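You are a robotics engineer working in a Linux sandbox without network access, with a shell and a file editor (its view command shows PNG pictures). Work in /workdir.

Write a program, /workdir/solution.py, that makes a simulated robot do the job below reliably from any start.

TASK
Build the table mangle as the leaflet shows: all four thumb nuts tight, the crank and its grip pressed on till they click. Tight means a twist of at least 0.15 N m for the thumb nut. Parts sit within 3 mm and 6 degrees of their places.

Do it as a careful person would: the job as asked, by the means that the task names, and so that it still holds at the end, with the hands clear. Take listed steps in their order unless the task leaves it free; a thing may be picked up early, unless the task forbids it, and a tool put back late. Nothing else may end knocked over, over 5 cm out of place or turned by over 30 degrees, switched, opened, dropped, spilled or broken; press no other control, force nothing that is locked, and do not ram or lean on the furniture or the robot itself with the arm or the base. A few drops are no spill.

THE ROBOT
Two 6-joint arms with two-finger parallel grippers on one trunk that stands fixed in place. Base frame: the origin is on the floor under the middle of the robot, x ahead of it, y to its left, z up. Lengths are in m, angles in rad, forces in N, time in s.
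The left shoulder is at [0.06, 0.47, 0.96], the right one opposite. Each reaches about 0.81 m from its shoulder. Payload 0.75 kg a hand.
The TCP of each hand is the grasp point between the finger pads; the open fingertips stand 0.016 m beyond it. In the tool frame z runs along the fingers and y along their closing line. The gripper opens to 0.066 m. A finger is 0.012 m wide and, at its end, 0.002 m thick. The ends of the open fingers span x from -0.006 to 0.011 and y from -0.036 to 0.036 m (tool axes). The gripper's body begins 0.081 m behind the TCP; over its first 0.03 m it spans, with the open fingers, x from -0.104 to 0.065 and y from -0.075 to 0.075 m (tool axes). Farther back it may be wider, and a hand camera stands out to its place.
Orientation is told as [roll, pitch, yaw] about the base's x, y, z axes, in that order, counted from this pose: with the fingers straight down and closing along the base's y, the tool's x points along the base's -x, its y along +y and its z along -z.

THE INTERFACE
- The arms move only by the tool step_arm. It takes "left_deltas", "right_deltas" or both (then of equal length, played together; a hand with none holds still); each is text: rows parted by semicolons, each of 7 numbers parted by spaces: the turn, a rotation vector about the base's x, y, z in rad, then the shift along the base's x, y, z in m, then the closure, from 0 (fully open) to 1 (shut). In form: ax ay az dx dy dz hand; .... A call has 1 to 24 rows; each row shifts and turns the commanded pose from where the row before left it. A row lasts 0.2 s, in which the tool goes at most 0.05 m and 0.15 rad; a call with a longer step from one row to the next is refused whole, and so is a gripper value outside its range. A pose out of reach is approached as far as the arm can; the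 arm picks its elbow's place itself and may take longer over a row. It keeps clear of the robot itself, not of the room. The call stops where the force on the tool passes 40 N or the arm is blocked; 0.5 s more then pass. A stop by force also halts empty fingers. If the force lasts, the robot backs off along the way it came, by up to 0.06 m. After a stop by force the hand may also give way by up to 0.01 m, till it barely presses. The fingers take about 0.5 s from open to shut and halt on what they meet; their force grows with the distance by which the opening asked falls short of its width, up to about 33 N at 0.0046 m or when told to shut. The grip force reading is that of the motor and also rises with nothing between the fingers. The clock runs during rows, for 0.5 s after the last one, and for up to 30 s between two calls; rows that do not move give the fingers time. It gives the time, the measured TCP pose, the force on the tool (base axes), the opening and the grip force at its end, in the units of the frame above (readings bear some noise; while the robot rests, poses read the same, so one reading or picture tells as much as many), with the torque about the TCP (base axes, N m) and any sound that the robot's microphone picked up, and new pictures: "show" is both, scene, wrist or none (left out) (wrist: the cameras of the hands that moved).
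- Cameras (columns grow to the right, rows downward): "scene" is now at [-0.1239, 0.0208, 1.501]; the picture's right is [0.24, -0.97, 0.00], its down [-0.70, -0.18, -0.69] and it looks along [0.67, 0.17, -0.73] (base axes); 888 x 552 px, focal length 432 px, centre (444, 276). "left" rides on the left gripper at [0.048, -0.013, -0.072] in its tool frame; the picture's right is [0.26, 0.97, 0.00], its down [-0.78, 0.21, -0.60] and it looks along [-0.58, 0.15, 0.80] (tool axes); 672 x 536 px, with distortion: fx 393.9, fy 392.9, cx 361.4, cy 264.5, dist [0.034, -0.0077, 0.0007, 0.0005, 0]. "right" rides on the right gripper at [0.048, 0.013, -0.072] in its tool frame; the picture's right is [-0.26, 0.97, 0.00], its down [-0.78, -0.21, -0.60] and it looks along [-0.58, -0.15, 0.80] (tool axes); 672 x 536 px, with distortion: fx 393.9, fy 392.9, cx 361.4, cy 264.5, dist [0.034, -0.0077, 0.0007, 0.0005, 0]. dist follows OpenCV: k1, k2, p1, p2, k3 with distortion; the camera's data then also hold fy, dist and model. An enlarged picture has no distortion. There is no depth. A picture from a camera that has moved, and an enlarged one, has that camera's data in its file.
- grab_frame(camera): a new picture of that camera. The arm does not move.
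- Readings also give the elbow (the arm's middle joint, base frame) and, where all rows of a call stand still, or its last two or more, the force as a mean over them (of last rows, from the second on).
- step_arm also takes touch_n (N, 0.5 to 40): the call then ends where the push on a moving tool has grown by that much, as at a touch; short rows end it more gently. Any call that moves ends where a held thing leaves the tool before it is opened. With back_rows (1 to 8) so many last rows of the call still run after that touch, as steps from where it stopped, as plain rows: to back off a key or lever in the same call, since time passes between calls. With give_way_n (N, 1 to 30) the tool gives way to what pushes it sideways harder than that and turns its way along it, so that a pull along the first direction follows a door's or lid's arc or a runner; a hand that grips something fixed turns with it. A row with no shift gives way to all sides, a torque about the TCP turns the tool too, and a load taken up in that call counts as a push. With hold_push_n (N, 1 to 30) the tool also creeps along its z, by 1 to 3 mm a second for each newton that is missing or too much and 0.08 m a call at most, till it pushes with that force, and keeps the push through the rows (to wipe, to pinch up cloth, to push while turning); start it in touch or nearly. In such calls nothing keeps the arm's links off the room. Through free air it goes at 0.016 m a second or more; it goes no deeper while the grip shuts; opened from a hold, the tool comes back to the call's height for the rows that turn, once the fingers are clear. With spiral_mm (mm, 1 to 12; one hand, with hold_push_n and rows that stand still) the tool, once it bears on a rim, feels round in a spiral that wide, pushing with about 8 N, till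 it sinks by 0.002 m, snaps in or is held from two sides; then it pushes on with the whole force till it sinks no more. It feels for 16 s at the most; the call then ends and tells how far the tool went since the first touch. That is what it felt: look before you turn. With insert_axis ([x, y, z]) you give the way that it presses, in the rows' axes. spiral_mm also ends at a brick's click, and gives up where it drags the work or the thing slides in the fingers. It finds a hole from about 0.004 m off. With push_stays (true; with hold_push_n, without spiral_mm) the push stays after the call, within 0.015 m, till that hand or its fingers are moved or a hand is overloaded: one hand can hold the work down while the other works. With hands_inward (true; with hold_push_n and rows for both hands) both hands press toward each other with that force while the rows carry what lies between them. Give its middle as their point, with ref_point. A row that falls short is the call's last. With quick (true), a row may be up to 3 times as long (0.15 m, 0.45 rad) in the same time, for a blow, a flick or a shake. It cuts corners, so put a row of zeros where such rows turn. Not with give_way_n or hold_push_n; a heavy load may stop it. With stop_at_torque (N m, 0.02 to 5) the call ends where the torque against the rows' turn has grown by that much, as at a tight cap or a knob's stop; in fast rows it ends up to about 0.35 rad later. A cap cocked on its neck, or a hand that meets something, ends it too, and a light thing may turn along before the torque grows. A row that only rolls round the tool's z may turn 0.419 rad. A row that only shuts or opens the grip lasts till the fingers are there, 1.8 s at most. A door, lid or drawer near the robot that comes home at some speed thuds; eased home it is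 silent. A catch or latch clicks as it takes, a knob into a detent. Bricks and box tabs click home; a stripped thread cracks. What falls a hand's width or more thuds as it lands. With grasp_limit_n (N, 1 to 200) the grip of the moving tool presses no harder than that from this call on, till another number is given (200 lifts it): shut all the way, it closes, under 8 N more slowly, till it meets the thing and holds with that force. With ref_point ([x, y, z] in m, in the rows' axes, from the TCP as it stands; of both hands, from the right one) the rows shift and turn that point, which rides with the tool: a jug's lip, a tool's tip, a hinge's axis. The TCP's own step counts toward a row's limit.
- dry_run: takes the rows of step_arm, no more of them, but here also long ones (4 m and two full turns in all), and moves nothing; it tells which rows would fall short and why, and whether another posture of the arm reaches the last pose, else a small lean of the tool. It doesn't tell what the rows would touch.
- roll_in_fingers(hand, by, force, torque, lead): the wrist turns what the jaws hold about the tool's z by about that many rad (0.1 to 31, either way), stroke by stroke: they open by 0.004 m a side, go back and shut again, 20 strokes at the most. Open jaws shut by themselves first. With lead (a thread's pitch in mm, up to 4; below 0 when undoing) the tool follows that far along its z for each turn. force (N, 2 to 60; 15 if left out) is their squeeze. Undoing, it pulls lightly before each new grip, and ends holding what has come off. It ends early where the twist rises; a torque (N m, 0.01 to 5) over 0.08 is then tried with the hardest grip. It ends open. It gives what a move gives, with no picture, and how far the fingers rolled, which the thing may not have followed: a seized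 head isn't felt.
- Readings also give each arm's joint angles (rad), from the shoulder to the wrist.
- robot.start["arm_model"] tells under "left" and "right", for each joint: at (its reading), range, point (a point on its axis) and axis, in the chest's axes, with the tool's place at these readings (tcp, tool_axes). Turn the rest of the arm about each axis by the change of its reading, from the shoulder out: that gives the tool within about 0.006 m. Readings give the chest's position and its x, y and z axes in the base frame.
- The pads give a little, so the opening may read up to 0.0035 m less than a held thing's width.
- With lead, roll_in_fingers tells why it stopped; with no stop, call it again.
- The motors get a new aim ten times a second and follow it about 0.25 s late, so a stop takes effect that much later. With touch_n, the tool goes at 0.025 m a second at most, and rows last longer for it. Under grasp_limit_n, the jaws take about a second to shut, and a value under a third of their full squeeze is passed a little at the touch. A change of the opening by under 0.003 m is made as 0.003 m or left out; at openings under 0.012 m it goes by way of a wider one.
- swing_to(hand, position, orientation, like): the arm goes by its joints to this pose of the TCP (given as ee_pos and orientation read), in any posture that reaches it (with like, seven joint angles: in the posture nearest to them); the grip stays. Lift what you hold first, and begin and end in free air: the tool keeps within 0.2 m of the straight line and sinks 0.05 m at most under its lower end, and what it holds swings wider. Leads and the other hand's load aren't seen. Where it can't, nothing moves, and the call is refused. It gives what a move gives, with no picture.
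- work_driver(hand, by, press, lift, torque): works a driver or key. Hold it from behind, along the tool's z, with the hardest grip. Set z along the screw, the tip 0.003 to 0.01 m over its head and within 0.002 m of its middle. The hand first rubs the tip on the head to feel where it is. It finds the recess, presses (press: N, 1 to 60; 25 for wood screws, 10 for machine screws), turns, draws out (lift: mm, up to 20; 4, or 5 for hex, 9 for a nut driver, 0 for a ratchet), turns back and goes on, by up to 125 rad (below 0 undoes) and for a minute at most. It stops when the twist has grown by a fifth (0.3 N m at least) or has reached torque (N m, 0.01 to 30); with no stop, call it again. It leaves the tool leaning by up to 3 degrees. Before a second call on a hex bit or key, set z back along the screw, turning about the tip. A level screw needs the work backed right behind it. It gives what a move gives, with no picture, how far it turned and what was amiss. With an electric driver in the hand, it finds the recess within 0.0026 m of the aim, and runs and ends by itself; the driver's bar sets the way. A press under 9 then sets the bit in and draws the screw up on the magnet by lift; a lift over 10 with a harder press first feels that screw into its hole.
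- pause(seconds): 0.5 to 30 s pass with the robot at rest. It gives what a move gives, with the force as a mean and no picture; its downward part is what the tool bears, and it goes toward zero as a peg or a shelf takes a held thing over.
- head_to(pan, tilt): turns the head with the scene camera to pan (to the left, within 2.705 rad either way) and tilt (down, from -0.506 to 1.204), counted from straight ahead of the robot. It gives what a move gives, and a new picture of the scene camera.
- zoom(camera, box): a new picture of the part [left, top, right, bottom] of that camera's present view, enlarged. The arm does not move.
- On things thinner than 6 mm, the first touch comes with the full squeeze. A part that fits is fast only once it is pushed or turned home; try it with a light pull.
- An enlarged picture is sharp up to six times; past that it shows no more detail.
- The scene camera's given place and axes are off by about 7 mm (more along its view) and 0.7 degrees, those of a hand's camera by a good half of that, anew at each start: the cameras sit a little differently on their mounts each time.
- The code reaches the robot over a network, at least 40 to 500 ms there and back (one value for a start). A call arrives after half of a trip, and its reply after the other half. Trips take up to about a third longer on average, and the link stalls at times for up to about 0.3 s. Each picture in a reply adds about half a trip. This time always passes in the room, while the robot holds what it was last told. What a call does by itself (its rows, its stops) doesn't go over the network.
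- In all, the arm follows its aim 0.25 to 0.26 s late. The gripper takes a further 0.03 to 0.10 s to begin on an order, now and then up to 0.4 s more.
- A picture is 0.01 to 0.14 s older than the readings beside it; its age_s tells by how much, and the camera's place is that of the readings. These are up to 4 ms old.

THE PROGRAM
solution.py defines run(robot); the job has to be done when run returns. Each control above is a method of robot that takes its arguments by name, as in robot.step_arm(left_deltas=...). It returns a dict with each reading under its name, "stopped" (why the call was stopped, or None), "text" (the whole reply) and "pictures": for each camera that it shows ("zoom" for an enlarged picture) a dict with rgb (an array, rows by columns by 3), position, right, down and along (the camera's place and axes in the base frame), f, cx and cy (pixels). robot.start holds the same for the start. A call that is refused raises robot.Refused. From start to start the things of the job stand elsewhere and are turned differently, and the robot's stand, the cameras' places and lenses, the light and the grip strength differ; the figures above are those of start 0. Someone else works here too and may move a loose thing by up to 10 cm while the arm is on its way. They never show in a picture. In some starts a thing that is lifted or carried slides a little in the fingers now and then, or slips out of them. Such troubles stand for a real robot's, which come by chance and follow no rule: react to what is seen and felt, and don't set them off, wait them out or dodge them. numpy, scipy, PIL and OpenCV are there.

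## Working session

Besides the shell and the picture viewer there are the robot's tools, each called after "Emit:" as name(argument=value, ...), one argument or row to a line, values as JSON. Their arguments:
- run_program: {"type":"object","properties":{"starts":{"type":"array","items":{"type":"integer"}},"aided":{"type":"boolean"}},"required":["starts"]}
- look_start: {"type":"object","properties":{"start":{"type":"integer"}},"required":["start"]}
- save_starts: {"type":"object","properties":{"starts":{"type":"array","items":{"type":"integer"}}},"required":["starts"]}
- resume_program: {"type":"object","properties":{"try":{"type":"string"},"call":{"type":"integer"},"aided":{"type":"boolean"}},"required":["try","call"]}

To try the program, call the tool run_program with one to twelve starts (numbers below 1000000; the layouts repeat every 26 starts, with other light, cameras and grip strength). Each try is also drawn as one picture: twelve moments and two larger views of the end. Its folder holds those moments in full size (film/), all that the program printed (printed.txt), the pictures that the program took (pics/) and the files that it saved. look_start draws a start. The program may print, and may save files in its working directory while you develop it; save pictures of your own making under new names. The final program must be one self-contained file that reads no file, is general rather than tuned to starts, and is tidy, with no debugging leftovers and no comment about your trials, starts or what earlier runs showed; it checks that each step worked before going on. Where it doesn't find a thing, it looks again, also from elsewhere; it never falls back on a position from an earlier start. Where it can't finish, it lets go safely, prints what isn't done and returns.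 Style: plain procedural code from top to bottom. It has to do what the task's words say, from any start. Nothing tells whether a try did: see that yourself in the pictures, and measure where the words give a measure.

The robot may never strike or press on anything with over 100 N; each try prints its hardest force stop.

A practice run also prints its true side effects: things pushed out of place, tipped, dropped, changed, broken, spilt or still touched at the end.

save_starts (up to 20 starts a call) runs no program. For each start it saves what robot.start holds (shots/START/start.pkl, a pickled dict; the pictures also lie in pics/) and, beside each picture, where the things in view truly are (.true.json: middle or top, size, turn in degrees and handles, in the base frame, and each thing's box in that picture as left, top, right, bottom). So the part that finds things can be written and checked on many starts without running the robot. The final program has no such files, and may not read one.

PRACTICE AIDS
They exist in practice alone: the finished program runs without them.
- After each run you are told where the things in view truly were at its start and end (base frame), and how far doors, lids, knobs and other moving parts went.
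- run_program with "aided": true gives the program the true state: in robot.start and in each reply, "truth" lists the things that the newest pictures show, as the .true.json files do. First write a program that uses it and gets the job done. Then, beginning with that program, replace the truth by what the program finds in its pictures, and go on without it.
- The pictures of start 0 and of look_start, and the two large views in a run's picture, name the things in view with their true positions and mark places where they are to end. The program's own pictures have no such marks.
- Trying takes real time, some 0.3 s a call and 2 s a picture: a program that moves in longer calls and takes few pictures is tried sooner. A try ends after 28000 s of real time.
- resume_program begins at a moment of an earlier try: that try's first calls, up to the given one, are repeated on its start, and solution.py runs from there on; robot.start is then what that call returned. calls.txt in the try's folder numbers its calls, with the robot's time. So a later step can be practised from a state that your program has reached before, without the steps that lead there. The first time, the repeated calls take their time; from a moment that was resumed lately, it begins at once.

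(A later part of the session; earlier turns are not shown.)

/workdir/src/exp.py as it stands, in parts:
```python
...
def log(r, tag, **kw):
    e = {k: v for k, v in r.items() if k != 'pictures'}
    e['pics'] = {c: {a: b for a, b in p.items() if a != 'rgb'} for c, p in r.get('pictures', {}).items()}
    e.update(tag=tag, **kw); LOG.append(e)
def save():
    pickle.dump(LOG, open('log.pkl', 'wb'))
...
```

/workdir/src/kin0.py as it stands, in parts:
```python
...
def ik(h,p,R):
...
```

Emit:
run_program(
  starts=[13,14,15,16,17,18,19,20,21,22,23,25],
  aided=true,
)

```text
start 13: the program ran to its end; ended at 54 s after 19 calls; force stops 0; side effects: none; picture: runs/008_start13/film.png
truly, at the start (base frame, m): drip pan middle [0.518, -0.025, 0.76], turned -90.0 degrees; side frame middle [0.513, 0.455, 0.829], turned -90.0 degrees; lower bearing middle [0.392, 0.566, 0.761], turned -5.0 degrees; upper bearing middle [0.328, 0.455, 0.766], turned -90.0 degrees; rubber buffer middle [0.362, -0.064, 0.759], turned -134.0 degrees; side frame middle [0.513, 0.53, 0.829], turned -90.0 degrees; lower bearing middle [0.402, 0.503, 0.761], turned -99.0 degrees; upper bearing middle [0.293, 0.505, 0.766], turned -15.0 degrees; rubber buffer middle [0.304, -0.055, 0.759], turned 97.0 degrees; drive roller middle [0.317, 0.19, 0.774], turned 0.0 degrees; top roller middle [0.387, 0.2, 0.774], turned 0.0 degrees; top bar middle [0.428, 0.38, 0.763], turned 0.0 degrees; thumb nut middle [0.347, -0.167, 0.757], turned 122.0 degrees; thumb nut middle [0.302, -0.168, 0.757], turned 95.0 degrees; thumb nut middle [0.312, -0.112, 0.757], turned 9.0 degrees; thumb nut middle [0.365, -0.121, 0.757], turned -86.0 degrees
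truly, at the end (base frame, m): drip pan middle [0.518, -0.025, 0.76], turned -90.0 degrees; side frame middle [0.513, 0.455, 0.829], turned -90.0 degrees; lower bearing middle [0.392, 0.566, 0.761], turned -5.0 degrees; upper bearing middle [0.328, 0.455, 0.766], turned -90.0 degrees; rubber buffer middle [0.362, -0.064, 0.759], turned -134.0 degrees; side frame middle [0.513, 0.53, 0.829], turned -90.0 degrees; lower bearing middle [0.402, 0.503, 0.761], turned -99.0 degrees; upper bearing middle [0.293, 0.505, 0.766], turned -15.0 degrees; rubber buffer middle [0.304, -0.055, 0.759], turned 97.0 degrees; drive roller middle [0.317, 0.19, 0.774], turned 0.0 degrees; top roller middle [0.387, 0.2, 0.774], turned 0.0 degrees; top bar middle [0.428, 0.38, 0.763], turned 0.0 degrees; thumb nut middle [0.347, -0.167, 0.757], turned 122.0 degrees; thumb nut middle [0.302, -0.168, 0.757], turned 95.0 degrees; thumb nut middle [0.312, -0.112, 0.757], turned 9.0 degrees; thumb nut middle [0.365, -0.121, 0.757], turned -86.0 degrees

start 14: the program ran to its end; ended at 55 s after 19 calls; force stops 0; side effects: none; picture: runs/008_start14/film.png
truly, at the start (base frame, m): drip pan middle [0.518, -0.025, 0.76], turned -90.0 degrees; side frame middle [0.513, 0.455, 0.829], turned -90.0 degrees; lower bearing middle [0.595, 0.476, 0.756], turned -104.0 degrees; upper bearing middle [0.32, 0.448, 0.766], turned 171.0 degrees; rubber buffer middle [0.432, 0.005, 0.759], turned -6.0 degrees; side frame middle [0.513, 0.53, 0.829], turned -90.0 degrees; lower bearing middle [0.418, 0.465, 0.761], turned 149.0 degrees; upper bearing middle [0.301, 0.555, 0.766], turned -179.0 degrees; rubber buffer middle [0.324, -0.073, 0.759], turned -37.0 degrees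; drive roller middle [0.317, 0.191, 0.774], turned 0.0 degrees; top roller middle [0.387, 0.2, 0.774], turned 0.0 degrees; top bar middle [0.428, 0.38, 0.763], turned 0.0 degrees; thumb nut middle [0.413, -0.106, 0.757], turned -1.0 degrees; thumb nut middle [0.398, -0.162, 0.757], turned 165.0 degrees; thumb nut middle [0.325, -0.009, 0.757], turned -153.0 degrees; thumb nut middle [0.337, -0.182, 0.75], turned 8.0 degrees
truly, at the end (base frame, m): drip pan middle [0.518, -0.025, 0.76], turned -90.0 degrees; side frame middle [0.513, 0.455, 0.829], turned -90.0 degrees; lower bearing middle [0.595, 0.476, 0.756], turned -104.0 degrees; upper bearing middle [0.32, 0.448, 0.766], turned 171.0 degrees; rubber buffer middle [0.432, 0.005, 0.759], turned -6.0 degrees; side frame middle [0.513, 0.53, 0.829], turned -90.0 degrees; lower bearing middle [0.418, 0.465, 0.761], turned 149.0 degrees; upper bearing middle [0.301, 0.555, 0.766], turned -179.0 degrees; rubber buffer middle [0.324, -0.073, 0.759], turned -37.0 degrees; drive roller middle [0.317, 0.191, 0.774], turned 0.0 degrees; top roller middle [0.387, 0.2, 0.774], turned 0.0 degrees; top bar middle [0.428, 0.38, 0.763], turned 0.0 degrees; thumb nut middle [0.413, -0.106, 0.757], turned -1.0 degrees; thumb nut middle [0.398, -0.162, 0.757], turned 165.0 degrees; thumb nut middle [0.325, -0.009, 0.757], turned -153.0 degrees; thumb nut middle [0.337, -0.182, 0.75], turned 8.0 degrees

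start 15: the program ran to its end; ended at 54 s after 19 calls; force stops 0; side effects: none; picture: runs/008_start15/film.png
truly, at the start (base frame, m): drip pan middle [0.433, 0.076, 0.76], turned -88.0 degrees; side frame middle [0.463, 0.555, 0.829], turned -90.0 degrees; lower bearing middle [0.411, 0.665, 0.761], turned 85.0 degrees; upper bearing middle [0.274, 0.586, 0.766], turned -28.0 degrees; rubber buffer middle [0.537, -0.047, 0.749], turned -87.0 degrees; side frame middle [0.463, 0.63, 0.829], turned -90.0 degrees; upper bearing middle [0.27, 0.646, 0.766], turned -29.0 degrees; rubber buffer middle [0.339, 0.002, 0.759], turned 34.0 degrees; drive roller middle [0.267, 0.29, 0.774], turned 0.0 degrees; top roller middle [0.337, 0.3, 0.774], turned 0.0 degrees; top bar middle [0.378, 0.48, 0.763], turned 0.0 degrees; thumb nut middle [0.233, 0.021, 0.757], turned -124.0 degrees; thumb nut middle [0.325, 0.068, 0.757], turned -124.0 degrees; thumb nut middle [0.285, -0.028, 0.757], turned -176.0 degrees; thumb nut middle [0.238, -0.033, 0.757], turned 137.0 degrees; crank middle [0.469, -0.047, 0.773], turned 180.0 degrees
truly, at the end (base frame, m): drip pan middle [0.433, 0.076, 0.76], turned -88.0 degrees; side frame middle [0.463, 0.555, 0.829], turned -90.0 degrees; lower bearing middle [0.411, 0.665, 0.761], turned 85.0 degrees; upper bearing middle [0.274, 0.586, 0.766], turned -28.0 degrees; rubber buffer middle [0.537, -0.047, 0.749], turned -87.0 degrees; side frame middle [0.463, 0.63, 0.829], turned -90.0 degrees; lower bearing middle [0.545, 0.641, 0.756], turned -11.0 degrees; upper bearing middle [0.27, 0.646, 0.766], turned -29.0 degrees; rubber buffer middle [0.339, 0.002, 0.759], turned 34.0 degrees; drive roller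 middle [0.267, 0.29, 0.774], turned 0.0 degrees; top roller middle [0.337, 0.3, 0.774], turned 0.0 degrees; top bar middle [0.378, 0.48, 0.763], turned 0.0 degrees; thumb nut middle [0.233, 0.021, 0.757], turned -124.0 degrees; thumb nut middle [0.325, 0.068, 0.757], turned -124.0 degrees; thumb nut middle [0.285, -0.028, 0.757], turned -176.0 degrees; thumb nut middle [0.238, -0.033, 0.757], turned 137.0 degrees

start 16: the program ran to its end; ended at 52 s after 18 calls; force stops 0; side effects: none; picture: runs/008_start16/film.png
truly, at the start (base frame, m): drip pan middle [0.491, -0.068, 0.76], turned -91.0 degrees; side frame middle [0.513, 0.405, 0.829], turned -90.0 degrees; lower bearing middle [0.385, 0.406, 0.761], turned 125.0 degrees; upper bearing middle [0.299, 0.433, 0.766], turned -50.0 degrees; rubber buffer middle [0.445, -0.194, 0.759], turned 43.0 degrees; side frame middle [0.513, 0.48, 0.829], turned -90.0 degrees; lower bearing middle [0.596, 0.441, 0.756], turned -150.0 degrees; upper bearing middle [0.443, 0.503, 0.766], turned 22.0 degrees; rubber buffer middle [0.373, -0.169, 0.759], turned 94.0 degrees; drive roller middle [0.317, 0.141, 0.774], turned 0.0 degrees; top roller middle [0.387, 0.15, 0.774], turned 0.0 degrees; top bar middle [0.428, 0.33, 0.763], turned 0.0 degrees; thumb nut middle [0.406, -0.214, 0.757], turned 177.0 degrees; thumb nut middle [0.402, -0.019, 0.757], turned 95.0 degrees; thumb nut middle [0.573, -0.145, 0.757], turned 60.0 degrees; thumb nut middle [0.353, -0.028, 0.757], turned -130.0 degrees
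truly, at the end (base frame, m): drip pan middle [0.491, -0.068, 0.76], turned -91.0 degrees; side frame middle [0.513, 0.405, 0.829], turned -90.0 degrees; lower bearing middle [0.385, 0.406, 0.761], turned 125.0 degrees; upper bearing middle [0.299, 0.433, 0.766], turned -50.0 degrees; rubber buffer middle [0.445, -0.194, 0.759], turned 43.0 degrees; side frame middle [0.513, 0.48, 0.829], turned -90.0 degrees; lower bearing middle [0.596, 0.441, 0.756], turned -150.0 degrees; upper bearing middle [0.443, 0.503, 0.766], turned 22.0 degrees; rubber buffer middle [0.373, -0.169, 0.759], turned 94.0 degrees; drive roller middle [0.317, 0.141, 0.774], turned 0.0 degrees; top roller middle [0.387, 0.15, 0.774], turned 0.0 degrees; top bar middle [0.428, 0.33, 0.763], turned 0.0 degrees; thumb nut middle [0.406, -0.214, 0.757], turned 177.0 degrees; thumb nut middle [0.402, -0.019, 0.757], turned 95.0 degrees; thumb nut middle [0.573, -0.145, 0.757], turned 60.0 degrees; thumb nut middle [0.353, -0.028, 0.757], turned -130.0 degrees

start 17: the program ran to its end; ended at 56 s after 18 calls; force stops 0; side effects: none; picture: runs/008_start17/film.png
truly, at the start (base frame, m): drip pan middle [0.468, -0.075, 0.76], turned -90.0 degrees; side frame middle [0.463, 0.405, 0.829], turned -90.0 degrees; lower bearing middle [0.357, 0.511, 0.761], turned -26.0 degrees; upper bearing middle [0.278, 0.405, 0.766], turned -90.0 degrees; rubber buffer middle [0.233, -0.055, 0.759], turned -80.0 degrees; side frame middle [0.463, 0.48, 0.829], turned -90.0 degrees; lower bearing middle [0.244, 0.505, 0.761], turned -47.0 degrees; upper bearing middle [0.306, 0.452, 0.766], turned -44.0 degrees; rubber buffer middle [0.372, -0.059, 0.759], turned -45.0 degrees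; drive roller middle [0.267, 0.14, 0.774], turned 0.0 degrees; top roller middle [0.337, 0.15, 0.774], turned 0.0 degrees; top bar middle [0.378, 0.33, 0.763], turned 0.0 degrees; thumb nut middle [0.386, -0.135, 0.757], turned 135.0 degrees; thumb nut middle [0.303, -0.104, 0.757], turned -49.0 degrees; thumb nut middle [0.357, -0.015, 0.757], turned 168.0 degrees; thumb nut middle [0.376, -0.192, 0.757], turned 1.0 degrees
truly, at the end (base frame, m): drip pan middle [0.468, -0.075, 0.76], turned -90.0 degrees; side frame middle [0.463, 0.405, 0.829], turned -90.0 degrees; lower bearing middle [0.357, 0.511, 0.761], turned -26.0 degrees; upper bearing middle [0.278, 0.405, 0.766], turned -90.0 degrees; rubber buffer middle [0.233, -0.055, 0.759], turned -80.0 degrees; side frame middle [0.463, 0.48, 0.829], turned -90.0 degrees; lower bearing middle [0.244, 0.505, 0.761], turned -47.0 degrees; upper bearing middle [0.306, 0.452, 0.766], turned -44.0 degrees; rubber buffer middle [0.372, -0.059, 0.759], turned -45.0 degrees; drive roller middle [0.267, 0.14, 0.774], turned 0.0 degrees; top roller middle [0.337, 0.15, 0.774], turned 0.0 degrees; top bar middle [0.378, 0.33, 0.763], turned 0.0 degrees; thumb nut middle [0.386, -0.135, 0.757], turned 135.0 degrees; thumb nut middle [0.303, -0.104, 0.757], turned -49.0 degrees; thumb nut middle [0.357, -0.015, 0.757], turned 168.0 degrees; thumb nut middle [0.376, -0.192, 0.757], turned 1.0 degrees

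start 18: the program ran to its end; ended at 57 s after 20 calls; force stops 0; side effects: none; picture: runs/008_start18/film.png
truly, at the start (base frame, m): drip pan middle [0.517, -0.179, 0.76], turned 1.0 degrees; side frame middle [0.463, 0.355, 0.829], turned -90.0 degrees; lower bearing middle [0.39, 0.469, 0.761], turned -169.0 degrees; upper bearing middle [0.24, 0.358, 0.766], turned -152.0 degrees; rubber buffer middle [0.314, -0.116, 0.759], turned 16.0 degrees; side frame middle [0.463, 0.43, 0.829], turned -90.0 degrees; lower bearing middle [0.346, 0.409, 0.761], turned 174.0 degrees; upper bearing middle [0.288, 0.415, 0.766], turned -54.0 degrees; rubber buffer middle [0.436, -0.044, 0.759], turned -2.0 degrees; drive roller middle [0.267, 0.091, 0.774], turned 0.0 degrees; top roller middle [0.337, 0.1, 0.774], turned 0.0 degrees; top bar middle [0.378, 0.28, 0.763], turned 0.0 degrees; thumb nut middle [0.325, -0.158, 0.757], turned -58.0 degrees; thumb nut middle [0.332, -0.2, 0.757], turned 155.0 degrees; thumb nut middle [0.236, -0.086, 0.757], turned 161.0 degrees; thumb nut middle [0.439, -0.283, 0.75], turned 9.0 degrees
truly, at the end (base frame, m): drip pan middle [0.517, -0.179, 0.76], turned 1.0 degrees; side frame middle [0.463, 0.355, 0.829], turned -90.0 degrees; lower bearing middle [0.39, 0.469, 0.761], turned -169.0 degrees; upper bearing middle [0.24, 0.358, 0.766], turned -152.0 degrees; rubber buffer middle [0.314, -0.116, 0.759], turned 16.0 degrees; side frame middle [0.463, 0.43, 0.829], turned -90.0 degrees; lower bearing middle [0.346, 0.409, 0.761], turned 174.0 degrees; upper bearing middle [0.288, 0.415, 0.766], turned -54.0 degrees; rubber buffer middle [0.436, -0.044, 0.759], turned -2.0 degrees; drive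 roller middle [0.267, 0.091, 0.774], turned 0.0 degrees; top roller middle [0.337, 0.1, 0.774], turned 0.0 degrees; top bar middle [0.378, 0.28, 0.763], turned 0.0 degrees; thumb nut middle [0.325, -0.158, 0.757], turned -58.0 degrees; thumb nut middle [0.332, -0.2, 0.757], turned 155.0 degrees; thumb nut middle [0.236, -0.086, 0.757], turned 161.0 degrees; thumb nut middle [0.439, -0.283, 0.75], turned 9.0 degrees

start 19: the program ran to its end; ended at 55 s after 19 calls; force stops 0; side effects: none; picture: runs/008_start19/film.png
truly, at the start (base frame, m): drip pan middle [0.518, 0.025, 0.76], turned -90.0 degrees; side frame middle [0.513, 0.505, 0.829], turned -90.0 degrees; lower bearing middle [0.41, 0.519, 0.761], turned -177.0 degrees; upper bearing middle [0.311, 0.517, 0.766], turned -62.0 degrees; rubber buffer middle [0.35, 0.065, 0.759], turned -174.0 degrees; side frame middle [0.513, 0.58, 0.829], turned -90.0 degrees; lower bearing middle [0.408, 0.58, 0.761], turned -90.0 degrees; upper bearing middle [0.331, 0.61, 0.766], turned 125.0 degrees; rubber buffer middle [0.399, 0.022, 0.759], turned 160.0 degrees; drive roller middle [0.317, 0.241, 0.774], turned 0.0 degrees; top roller middle [0.387, 0.25, 0.774], turned 0.0 degrees; top bar middle [0.428, 0.43, 0.763], turned 0.0 degrees; thumb nut middle [0.391, -0.021, 0.757], turned 2.0 degrees; thumb nut middle [0.309, 0.005, 0.757], turned 10.0 degrees; thumb nut middle [0.36, -0.06, 0.757], turned -104.0 degrees; thumb nut middle [0.306, -0.112, 0.757], turned 178.0 degrees
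truly, at the end (base frame, m): drip pan middle [0.518, 0.025, 0.76], turned -90.0 degrees; side frame middle [0.513, 0.505, 0.829], turned -90.0 degrees; lower bearing middle [0.41, 0.519, 0.761], turned -177.0 degrees; upper bearing middle [0.311, 0.517, 0.766], turned -62.0 degrees; rubber buffer middle [0.35, 0.065, 0.759], turned -174.0 degrees; side frame middle [0.513, 0.58, 0.829], turned -90.0 degrees; lower bearing middle [0.408, 0.58, 0.761], turned -90.0 degrees; upper bearing middle [0.331, 0.61, 0.766], turned 125.0 degrees; rubber buffer middle [0.399, 0.022, 0.759], turned 160.0 degrees; drive roller middle [0.317, 0.241, 0.774], turned 0.0 degrees; top roller middle [0.387, 0.25, 0.774], turned 0.0 degrees; top bar middle [0.428, 0.43, 0.763], turned 0.0 degrees; thumb nut middle [0.391, -0.021, 0.757], turned 2.0 degrees; thumb nut middle [0.309, 0.005, 0.757], turned 10.0 degrees; thumb nut middle [0.36, -0.06, 0.757], turned -104.0 degrees; thumb nut middle [0.306, -0.112, 0.757], turned 178.0 degrees

start 20: the program ran to its end; ended at 56 s after 21 calls; force stops 0; side effects: none; picture: runs/008_start20/film.png
truly, at the start (base frame, m): drip pan middle [0.468, -0.125, 0.76], turned -90.0 degrees; side frame middle [0.463, 0.355, 0.829], turned -90.0 degrees; lower bearing middle [0.241, 0.479, 0.758], turned -178.0 degrees; upper bearing middle [0.313, 0.378, 0.766], turned -177.0 degrees; rubber buffer middle [0.245, -0.13, 0.759], turned -128.0 degrees; side frame middle [0.463, 0.43, 0.829], turned -90.0 degrees; lower bearing middle [0.389, 0.454, 0.761], turned -169.0 degrees; upper bearing middle [0.306, 0.431, 0.766], turned 79.0 degrees; rubber buffer middle [0.265, -0.219, 0.759], turned -167.0 degrees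; drive roller middle [0.267, 0.091, 0.774], turned 0.0 degrees; top roller middle [0.337, 0.1, 0.774], turned 0.0 degrees; top bar middle [0.378, 0.28, 0.763], turned 0.0 degrees; thumb nut middle [0.329, -0.263, 0.757], turned -74.0 degrees; thumb nut middle [0.329, -0.173, 0.757], turned -114.0 degrees; thumb nut middle [0.377, -0.142, 0.757], turned -171.0 degrees; thumb nut middle [0.327, -0.1, 0.757], turned -31.0 degrees
truly, at the end (base frame, m): drip pan middle [0.468, -0.125, 0.76], turned -90.0 degrees; side frame middle [0.463, 0.355, 0.829], turned -90.0 degrees; lower bearing middle [0.241, 0.479, 0.758], turned -178.0 degrees; upper bearing middle [0.313, 0.378, 0.766], turned -177.0 degrees; rubber buffer middle [0.245, -0.13, 0.759], turned -128.0 degrees; side frame middle [0.463, 0.43, 0.829], turned -90.0 degrees; lower bearing middle [0.389, 0.454, 0.761], turned -169.0 degrees; upper bearing middle [0.306, 0.431, 0.766], turned 79.0 degrees; rubber buffer middle [0.265, -0.219, 0.759], turned -167.0 degrees; drive roller middle [0.267, 0.091, 0.774], turned 0.0 degrees; top roller middle [0.337, 0.1, 0.774], turned 0.0 degrees; top bar middle [0.378, 0.28, 0.763], turned 0.0 degrees; thumb nut middle [0.329, -0.263, 0.757], turned -74.0 degrees; thumb nut middle [0.329, -0.173, 0.757], turned -114.0 degrees; thumb nut middle [0.377, -0.142, 0.757], turned -171.0 degrees; thumb nut middle [0.327, -0.1, 0.757], turned -31.0 degrees

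start 21: the program ran to its end; ended at 57 s after 19 calls; force stops 0; side effects: none; picture: runs/008_start21/film.png
truly, at the start (base frame, m): drip pan middle [0.468, 0.025, 0.76], turned -90.0 degrees; side frame middle [0.463, 0.505, 0.829], turned -90.0 degrees; lower bearing middle [0.543, 0.509, 0.757], turned -104.0 degrees; rubber buffer middle [0.363, 0.07, 0.759], turned -90.0 degrees; side frame middle [0.463, 0.58, 0.829], turned -90.0 degrees; lower bearing middle [0.322, 0.519, 0.761], turned 166.0 degrees; upper bearing middle [0.265, 0.588, 0.766], turned 83.0 degrees; rubber buffer middle [0.239, -0.019, 0.759], turned 14.0 degrees; drive roller middle [0.267, 0.24, 0.774], turned 0.0 degrees; top roller middle [0.337, 0.25, 0.774], turned 0.0 degrees; top bar middle [0.378, 0.43, 0.763], turned 0.0 degrees; thumb nut middle [0.33, 0.047, 0.757], turned 1.0 degrees; thumb nut middle [0.32, -0.104, 0.757], turned 161.0 degrees; thumb nut middle [0.34, 0.001, 0.757], turned -148.0 degrees; thumb nut middle [0.254, 0.054, 0.757], turned -4.0 degrees; crank middle [0.451, -0.1, 0.759], turned -79.0 degrees
truly, at the end (base frame, m): drip pan middle [0.468, 0.025, 0.76], turned -90.0 degrees; side frame middle [0.463, 0.505, 0.829], turned -90.0 degrees; lower bearing middle [0.543, 0.509, 0.757], turned -104.0 degrees; rubber buffer middle [0.363, 0.07, 0.759], turned -90.0 degrees; side frame middle [0.463, 0.58, 0.829], turned -90.0 degrees; lower bearing middle [0.322, 0.519, 0.761], turned 166.0 degrees; upper bearing middle [0.265, 0.588, 0.766], turned 83.0 degrees; rubber buffer middle [0.239, -0.019, 0.759], turned 14.0 degrees; drive roller middle [0.267, 0.24, 0.774], turned 0.0 degrees; top roller middle [0.337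, 0.25, 0.774], turned 0.0 degrees; top bar middle [0.378, 0.43, 0.763], turned 0.0 degrees; thumb nut middle [0.33, 0.047, 0.757], turned 1.0 degrees; thumb nut middle [0.32, -0.104, 0.757], turned 161.0 degrees; thumb nut middle [0.34, 0.001, 0.757], turned -148.0 degrees; thumb nut middle [0.254, 0.054, 0.757], turned -4.0 degrees; crank middle [0.451, -0.1, 0.759], turned -79.0 degrees

start 22: the program ran to its end; ended at 53 s after 20 calls; force stops 0; side effects: none; picture: runs/008_start22/film.png
truly, at the start (base frame, m): drip pan middle [0.568, 0.025, 0.76], turned -90.0 degrees; side frame middle [0.563, 0.505, 0.829], turned -90.0 degrees; lower bearing middle [0.348, 0.498, 0.761], turned -20.0 degrees; upper bearing middle [0.342, 0.423, 0.766], turned -177.0 degrees; rubber buffer middle [0.432, 0.099, 0.759], turned 84.0 degrees; side frame middle [0.563, 0.58, 0.829], turned -90.0 degrees; upper bearing middle [0.365, 0.609, 0.766], turned 21.0 degrees; rubber buffer middle [0.409, 0.013, 0.759], turned -20.0 degrees; drive roller middle [0.367, 0.24, 0.774], turned 0.0 degrees; top roller middle [0.437, 0.25, 0.774], turned 0.0 degrees; top bar middle [0.478, 0.43, 0.763], turned 0.0 degrees; thumb nut middle [0.335, -0.014, 0.757], turned -65.0 degrees; thumb nut middle [0.508, -0.098, 0.757], turned 84.0 degrees; thumb nut middle [0.351, 0.057, 0.757], turned -144.0 degrees; thumb nut middle [0.424, -0.037, 0.757], turned -29.0 degrees; crank middle [0.569, -0.097, 0.773], turned 180.0 degrees
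truly, at the end (base frame, m): drip pan middle [0.568, 0.025, 0.76], turned -90.0 degrees; side frame middle [0.563, 0.505, 0.829], turned -90.0 degrees; lower bearing middle [0.348, 0.498, 0.761], turned -20.0 degrees; upper bearing middle [0.342, 0.423, 0.766], turned -177.0 degrees; rubber buffer middle [0.432, 0.099, 0.759], turned 84.0 degrees; side frame middle [0.563, 0.58, 0.829], turned -90.0 degrees; upper bearing middle [0.365, 0.609, 0.766], turned 21.0 degrees; rubber buffer middle [0.409, 0.013, 0.759], turned -20.0 degrees; drive roller middle [0.367, 0.24, 0.774], turned 0.0 degrees; top roller middle [0.437, 0.25, 0.774], turned 0.0 degrees; top bar middle [0.478, 0.43, 0.763], turned 0.0 degrees; thumb nut middle [0.335, -0.014, 0.757], turned -65.0 degrees; thumb nut middle [0.508, -0.098, 0.757], turned 84.0 degrees; thumb nut middle [0.351, 0.057, 0.757], turned -144.0 degrees; thumb nut middle [0.424, -0.037, 0.757], turned -29.0 degrees; crank middle [0.569, -0.097, 0.773], turned 180.0 degrees

start 23: the program ran to its end; ended at 55 s after 20 calls; force stops 0; side effects: none; picture: runs/008_start23/film.png
truly, at the start (base frame, m): drip pan middle [0.518, -0.125, 0.76], turned -90.0 degrees; side frame middle [0.513, 0.355, 0.829], turned -90.0 degrees; lower bearing middle [0.377, 0.37, 0.761], turned -120.0 degrees; upper bearing middle [0.437, 0.354, 0.766], turned -83.0 degrees; rubber buffer middle [0.33, -0.268, 0.759], turned -89.0 degrees; side frame middle [0.513, 0.43, 0.829], turned -90.0 degrees; lower bearing middle [0.442, 0.415, 0.761], turned 135.0 degrees; upper bearing middle [0.296, 0.447, 0.766], turned -123.0 degrees; rubber buffer middle [0.396, -0.226, 0.759], turned 42.0 degrees; drive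 roller middle [0.317, 0.09, 0.774], turned 0.0 degrees; top roller middle [0.387, 0.1, 0.774], turned 0.0 degrees; top bar middle [0.428, 0.28, 0.763], turned 0.0 degrees; thumb nut middle [0.373, -0.054, 0.757], turned -103.0 degrees; thumb nut middle [0.371, -0.173, 0.757], turned 163.0 degrees; thumb nut middle [0.619, -0.244, 0.747], turned 162.0 degrees; thumb nut middle [0.29, -0.084, 0.757], turned 5.0 degrees
truly, at the end (base frame, m): drip pan middle [0.518, -0.125, 0.76], turned -90.0 degrees; side frame middle [0.513, 0.355, 0.829], turned -90.0 degrees; lower bearing middle [0.377, 0.37, 0.761], turned -120.0 degrees; upper bearing middle [0.437, 0.354, 0.766], turned -83.0 degrees; rubber buffer middle [0.33, -0.268, 0.759], turned -89.0 degrees; side frame middle [0.513, 0.43, 0.829], turned -90.0 degrees; lower bearing middle [0.442, 0.415, 0.761], turned 135.0 degrees; upper bearing middle [0.296, 0.447, 0.766], turned -123.0 degrees; rubber buffer middle [0.396, -0.226, 0.759], turned 42.0 degrees; drive roller middle [0.317, 0.09, 0.774], turned 0.0 degrees; top roller middle [0.387, 0.1, 0.774], turned 0.0 degrees; top bar middle [0.428, 0.28, 0.763], turned 0.0 degrees; thumb nut middle [0.373, -0.054, 0.757], turned -103.0 degrees; thumb nut middle [0.371, -0.173, 0.757], turned 163.0 degrees; thumb nut middle [0.619, -0.244, 0.747], turned 162.0 degrees; thumb nut middle [0.29, -0.084, 0.757], turned 5.0 degrees

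start 25: the program ran to its end; ended at 60 s after 20 calls; force stops 0; side effects: none; picture: runs/008_start25/film.png
truly, at the start (base frame, m): drip pan middle [0.518, 0.025, 0.76], turned -90.0 degrees; side frame middle [0.513, 0.505, 0.829], turned -90.0 degrees; lower bearing middle [0.364, 0.52, 0.761], turned 89.0 degrees; upper bearing middle [0.297, 0.52, 0.766], turned 35.0 degrees; rubber buffer middle [0.417, 0.03, 0.759], turned 95.0 degrees; side frame middle [0.513, 0.58, 0.829], turned -90.0 degrees; lower bearing middle [0.589, 0.589, 0.758], turned -134.0 degrees; upper bearing middle [0.332, 0.609, 0.766], turned -134.0 degrees; rubber buffer middle [0.281, 0.064, 0.759], turned 89.0 degrees; drive roller middle [0.317, 0.241, 0.774], turned 0.0 degrees; top roller middle [0.387, 0.25, 0.774], turned 0.0 degrees; top bar middle [0.428, 0.43, 0.763], turned 0.0 degrees; thumb nut middle [0.374, -0.118, 0.757], turned 77.0 degrees; thumb nut middle [0.459, -0.11, 0.757], turned -103.0 degrees; thumb nut middle [0.392, 0.095, 0.757], turned -45.0 degrees; thumb nut middle [0.312, -0.13, 0.75], turned 180.0 degrees
truly, at the end (base frame, m): drip pan middle [0.518, 0.025, 0.76], turned -90.0 degrees; side frame middle [0.513, 0.505, 0.829], turned -90.0 degrees; lower bearing middle [0.364, 0.52, 0.761], turned 89.0 degrees; upper bearing middle [0.297, 0.52, 0.766], turned 35.0 degrees; rubber buffer middle [0.417, 0.03, 0.759], turned 95.0 degrees; side frame middle [0.513, 0.58, 0.829], turned -90.0 degrees; lower bearing middle [0.589, 0.589, 0.758], turned -134.0 degrees; upper bearing middle [0.332, 0.609, 0.766], turned -134.0 degrees; rubber buffer middle [0.281, 0.064, 0.759], turned 89.0 degrees; drive roller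 middle [0.317, 0.241, 0.774], turned 0.0 degrees; top roller middle [0.387, 0.25, 0.774], turned 0.0 degrees; top bar middle [0.428, 0.43, 0.763], turned 0.0 degrees; thumb nut middle [0.374, -0.118, 0.757], turned 77.0 degrees; thumb nut middle [0.459, -0.11, 0.757], turned -103.0 degrees; thumb nut middle [0.392, 0.095, 0.757], turned -45.0 degrees; thumb nut middle [0.312, -0.13, 0.75], turned 180.0 degrees
```

```bash
cd /workdir; python3 - <<'EOF'
import glob
from PIL import Image,ImageDraw
ds=sorted(glob.glob('runs/007_*')+glob.glob('runs/008_*'),key=lambda d:int(d.split('start')[1]))
for k,(idx,name) in enumerate(((2,'R'),(0,'L'))):
  for part in range(2):
    W=Image.new('RGB',(4*440,3*400))
    for i,d in enumerate(ds[12*part:12*part+12]):
        f=sorted(glob.glob(d+'/pics/*_zoom.png'))[idx]; im=Image.open(f).convert('RGB')
        im=im.crop((140,0,748,552)).resize((440,400),Image.LANCZOS); ImageDraw.Draw(im).text((3,3),d.split('start')[1],fill=(255,255,0),font_size=20); W.paste(im,((i%4)*440,(i//4)*400))
    W.save(f'pics/s{name}{part}.png')
EOF
```

```text
(no output)
```

View /workdir/pics/sR0.png

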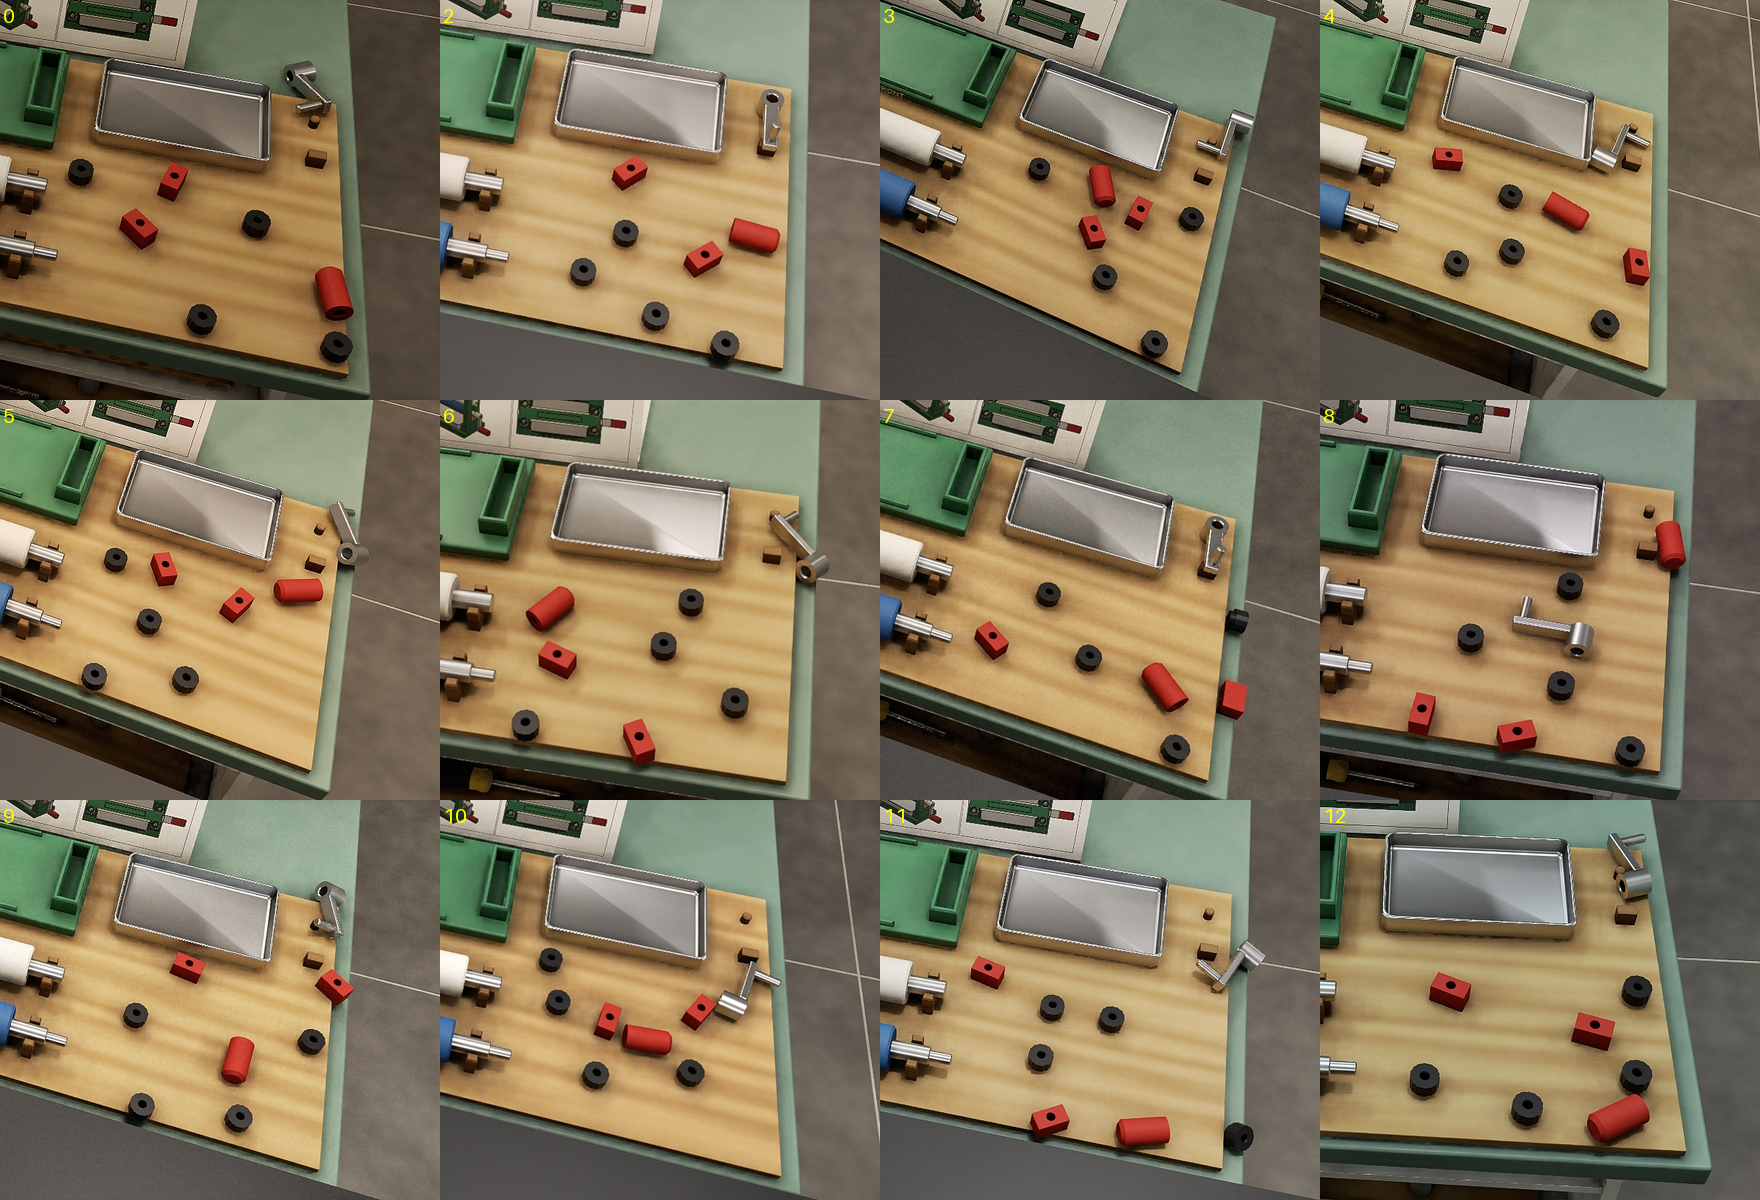

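View /workdir/pics/sR1.png

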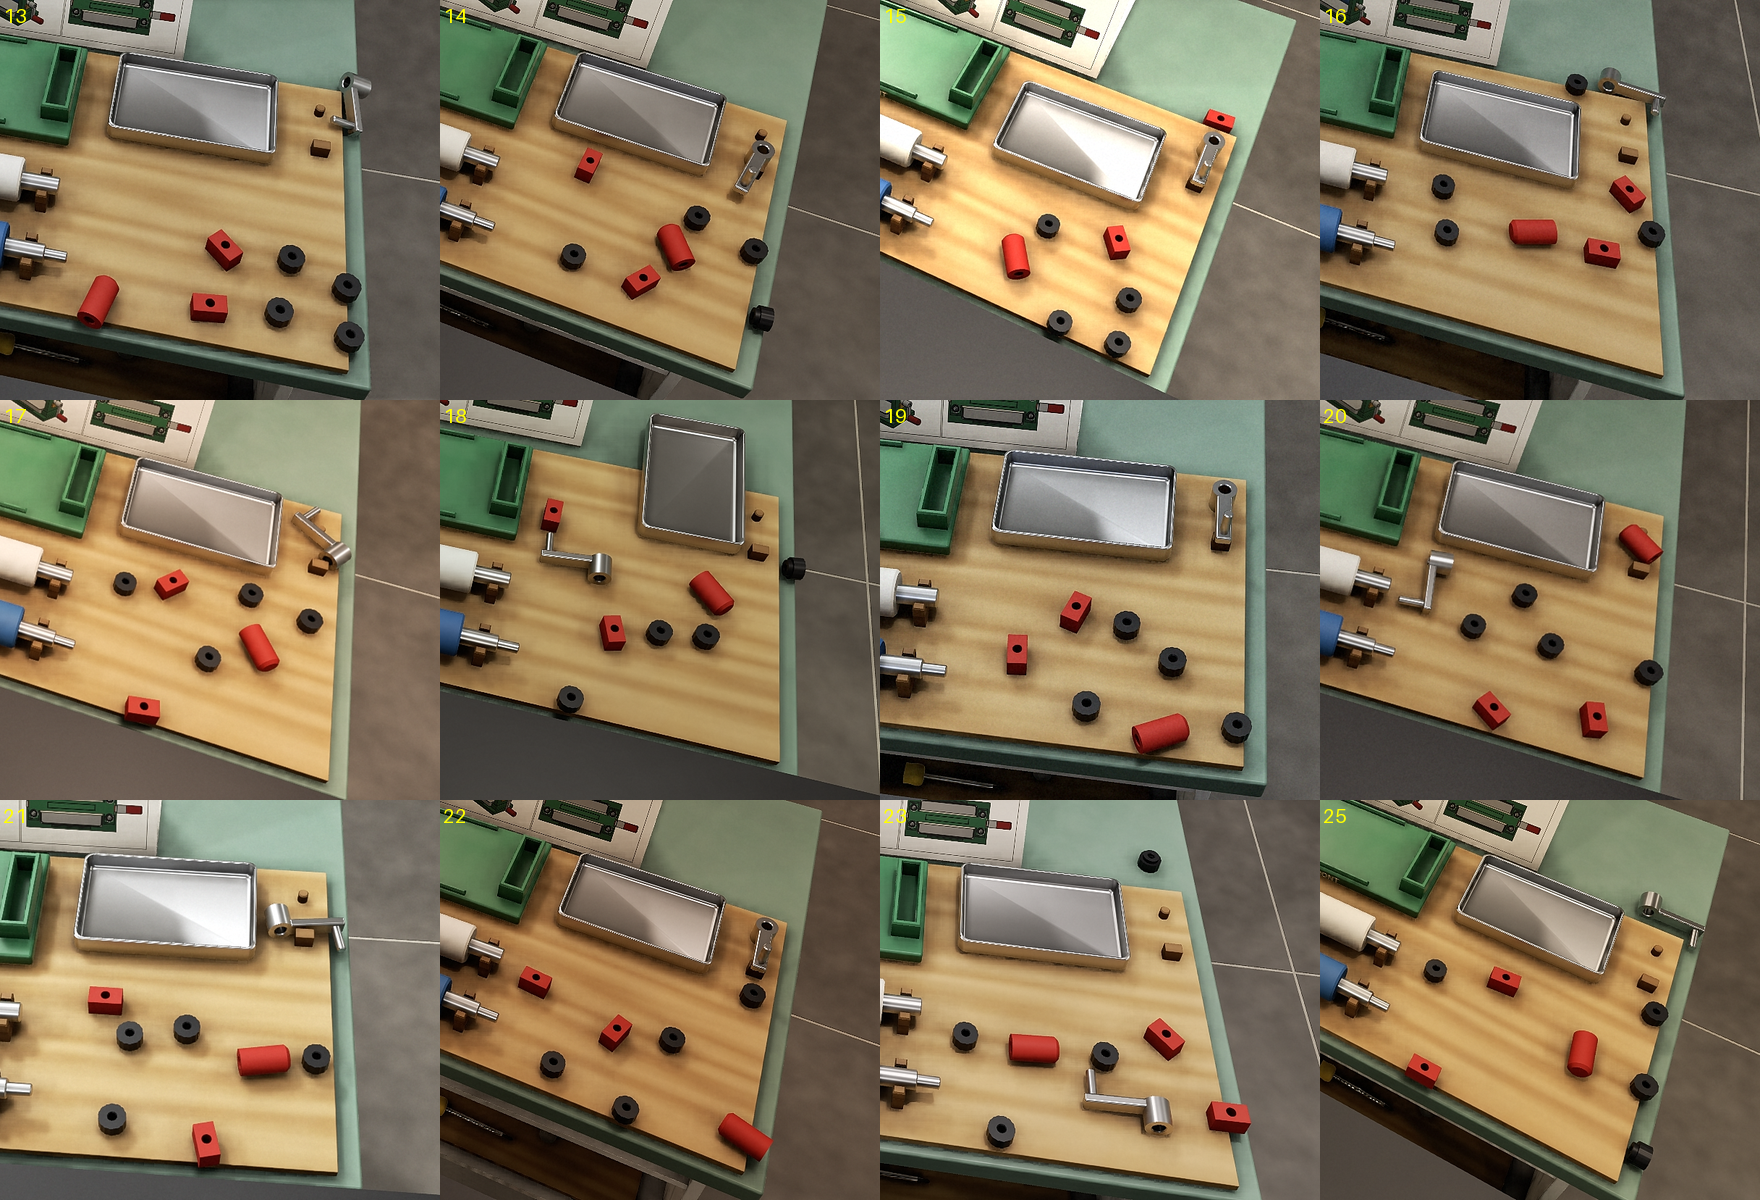

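```bash
cd /workdir
cat > tri.py <<'EOF'
import json,numpy as np
from scipy.optimize import least_squares
from scipy.spatial.transform import Rotation as Rot
np.set_printoptions(precision=1,suppress=True)
C={n:json.load(open(f'runs/004_start0/pics/{n:03d}_zoom.json')) for n in (2,7,8,9,10,11)}
O=np.array([.613,.15,.75])
def ray(n,u,v,x):
    c=C[n]; d=np.array(c['along'])+np.array(c['right'])*(u-c['cx'])/c['f']+np.array(c['down'])*(v-c['cy'])/c['f']
    return np.array(c['position'])+x[:3], Rot.from_rotvec(x[3:]).apply(d)
def bp(n,u,v,z,x,ax=2):
    o,d=ray(n,u,v,x); o=o-O; return 1000*(o+d*(z/1000-o[ax])/d[ax])
K=[(7,335,445,(.445,.404,.782)),(7,170,441,(.428,.48,.782)),(9,77,364,(.524,.009,.765)),(9,303,382,(.533,-.072,.768)),(9,219,496,(.473,-.047,.768)),(9,505,490,(.503,-.145,.765)),(10,371,353,(.394,-.104,.765)),(10,699,421,(.394,-.208,.765))]
def res(x):
    r=[(bp(n,u,v,1000*(P[2]-.75),x)-1000*(P-O))[:2] for n,u,v,P in K]
    r+=[[bp(7,409,47,158,x)[1]-255,bp(7,263,23,158,x)[1]-330]]
    return np.r_[np.ravel(r),x[:3]/.01*.4,x[3:]/.015*.4]
s=least_squares(res,np.zeros(6)); x=s.x; print(s.fun, 1000*x)
def P(name,n,z,*pts,ax=2): print(name,*[bp(n,u,v,z,x,ax) for u,v in pts])
P('studs',7,158,(409,47),(263,23))
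P('frame top',7,142,(389,89),(420,92),(442,58),(424,36),(453,40),(473,2))
P('bar holes',7,8,(563,250),(649,266),(431,517),(528,536))
P('bar plate',7,8,(549,234),(677,257),(669,283),(535,262),(415,496),(561,521),(400,530))
P('bar beam',7,8,(572,270),(626,280),(462,501),(527,512))
P('rib',7,26,(490,446),(518,451),(575,280),(597,285))
P('holder',7,12,(409,288),(462,295),(520,191))
P('holder0',7,0,(412,308),(463,316))
P('board',7,0,(61,549),(700,214),(380,159))
P('board',9,0,(694,210)); P('board',10,0,(724,496)); P('table',10,-10,(776,540),(0,372))
P('base foot',8,0,(114,339),(682,443)); P('base top',8,10,(113,320),(684,424),(724,214))
P('sock foot',8,10,(133,287),(199,296),(612,373),(681,384)); P('front',8,-41,(132,254),(199,262),(614,342),(686,352),ax=0)
P('sock top',8,28,(132,254),(199,262),(614,342),(686,352),(188,117),(252,126),(649,195),(716,203))
P('ribs',8,10,(269,339),(524,384),(334,158),(570,197)); P('ribs top',8,14,(271,326),(524,371),(335,145),(572,185))
P('peg',9,0,(640,263),(619,358),(664,366),(672,346)); P('peg top',9,10,(643,246)); P('blk top',9,14,(627,318),(672,322),(672,340),(624,335))
P('cradle',11,0,(129,366),(156,369),(188,214),(215,218),(737,322),(764,326),(701,483),(731,487))
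P('roller ends',11,24,(108,286),(196,305),(671,395),(770,413),(829,427),(169,138),(253,155),(705,236),(803,256))
P('leaflet',2,-10,(56,512)); P('leaflet',9,-10,(325,124)); P('leaf top',2,179,(98,44),ax=1); P('leaf top',2,-179,(783,124),ax=1)
EOF
python3 tri.py
```

```text
[-0.1 -0.3  0.1  0.1  0.   0.   0.   0.  -0.1  0.  -0.1 -0.1  0.2 -0.1
  0.   0.1  0.1 -0.  -0.3  0.1  0.3 -0.1  0.   0. ] [-7.   3.1  8.6 -2.3  0.4  0.9]
studs [-24.2 255.1 158. ] [-23.8 330.  158. ]
frame top [-37.8 262.2 142. ] [-36.3 247.1 142. ] [ -9.2 246.6 142. ] [  5.  261.5 142. ] [  5.4 246.6 142. ] [ 37.  248.2 142. ]
bar holes [ 10.3 204.3   8. ] [  9.7 156.2   8. ] [-180.4  204.2    8. ] [-180.1  155.9    8. ]
bar plate [ 20.5 215.8   8. ] [ 20.  143.9   8. ] [ -0.1 142.1   8. ] [ -2.2 215.7   8. ] [-170.1  216.3    8. ] [-167.7  144.     8. ] [-191.4  215.3    8. ]
bar beam [ -3.2 194.7   8. ] [ -3.5 164.7   8. ] [-167.6  193.5    8. ] [-166.4  161.3    8. ]
rib [-145.9  185.3   26. ] [-145.7  171.3   26. ] [-27.7 183.1  26. ] [-28.4 171.   26. ]
holder [-40.9 270.7  12. ] [-39.1 242.1  12. ] [ 45.4 240.8  12. ]
holder0 [-43.4 269.9   0. ] [-42.5 241.9   0. ]
board [-235.4  368.9    0. ] [ 64.3 144.6   0. ] [ 64.5 332.4   0. ]
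board [  64.3 -368.8    0. ]
board [-235.1 -369.5    0. ]
table [-240.8 -388.4  -10. ] [-239.5 -137.2  -10. ]
base foot [-61.2 112.9   0. ] [ -60.5 -112.8    0. ]
base top [-60.4 113.1  10. ] [ -59.8 -112.3   10. ] [  58.6 -111.8   10. ]
sock foot [-41.  110.6  10. ] [-39.4  83.9  10. ] [-40.4 -81.6  10. ] [ -39.6 -108.3   10. ]
front [-41.  110.3  28.5] [-41.   83.   30.8] [-41.  -80.8  27.8] [ -41.  -108.2   29.4]
sock top [-40.5 110.4  28. ] [-38.3  83.8  28. ] [-41.2 -80.8  28. ] [ -39.6 -108.2   28. ] [ 42.6 110.7  28. ] [43.7 83.6 28. ] [ 42.9 -81.4  28. ] [  44.9 -108.2   28. ]
ribs [-55.3  51.1  10. ] [-54.4 -49.7  10. ] [52.2 50.6 10. ] [ 53.1 -49.   10. ]
ribs top [-52.   51.2  14. ] [-51.4 -48.9  14. ] [55.9 51.1 14. ] [ 56.1 -49.   14. ]
peg [  29.5 -347.5    0. ] [ -22.7 -339.1   -0. ] [ -22.6 -355.4    0. ] [ -11.6 -358.6    0. ]
peg top [  28.8 -345.9   10. ]
blk top [ -14.9 -338.3   14. ] [ -12.8 -354.6   14. ] [ -22.1 -354.4   14. ] [ -23.9 -337.1   14. ]
cradle [-211.4  104.3    0. ] [-210.3   94.9    0. ] [-140.8  104.9    0. ] [-140.2   94.9    0. ] [-140.9  -96.2    0. ] [-140.4 -105.7    0. ] [-210.9  -95.6    0. ] [-210.1 -105.6    0. ]
roller ends [-197.4  114.6   24. ] [-198.    82.9   24. ] [-195.6  -80.9   24. ] [-194.8 -113.9   24. ] [-195.7 -133.5   24. ] [-127.3  114.8   24. ] [-127.7   83.2   24. ] [-125.2  -80.2   24. ] [-125.8 -114.6   24. ]
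leaflet [ 82.1 197.3 -10. ]
leaflet [  88.6 -224.9  -10. ]
leaf top [172.1 179.  283.9]
leaf top [-206.8 -179.   482. ]
```

```bash
cd /workdir; python3 - <<'EOF'
from PIL import Image
import numpy as np,glob
def cr(f,box,s,g=0.7):
    a=np.asarray(Image.open(f).convert('RGB').crop(box).resize((int((box[2]-box[0])*s),int((box[3]-box[1])*s)),Image.BICUBIC))/255.
    return Image.fromarray((255*a**g).astype('uint8'))
d='runs/006_start1/pics/'
W=Image.new('RGB',(1600,1000))
W.paste(cr(d+'005_zoom.png',(250,115,470,450),1.5),(0,0))
W.paste(cr(d+'012_zoom.png',(110,140,450,370),2.1),(335,0))
W.paste(cr('runs/004_start0/pics/007_zoom.png',(120,270,390,525),2),(1055,0))
W.paste(cr(d+'029_zoom.png',(120,150,580,380),2),(0,515))
f=sorted(glob.glob('runs/008_start23/pics/*_zoom.png')); W.paste(cr(f[2],(470,40,560,130),3.5,0.5),(925,515))
f=sorted(glob.glob('runs/007_start7/pics/*_zoom.png')); W.paste(cr(f[2],(590,130,680,260),3.5,0.6),(1250,515))
f=sorted(glob.glob('runs/007_start7/pics/*_zoom.png')); W.paste(cr(f[2],(600,280,680,330),3.5,0.45),(925,830))
W.save('pics/m.png')
EOF
```

```text
(no output)
```

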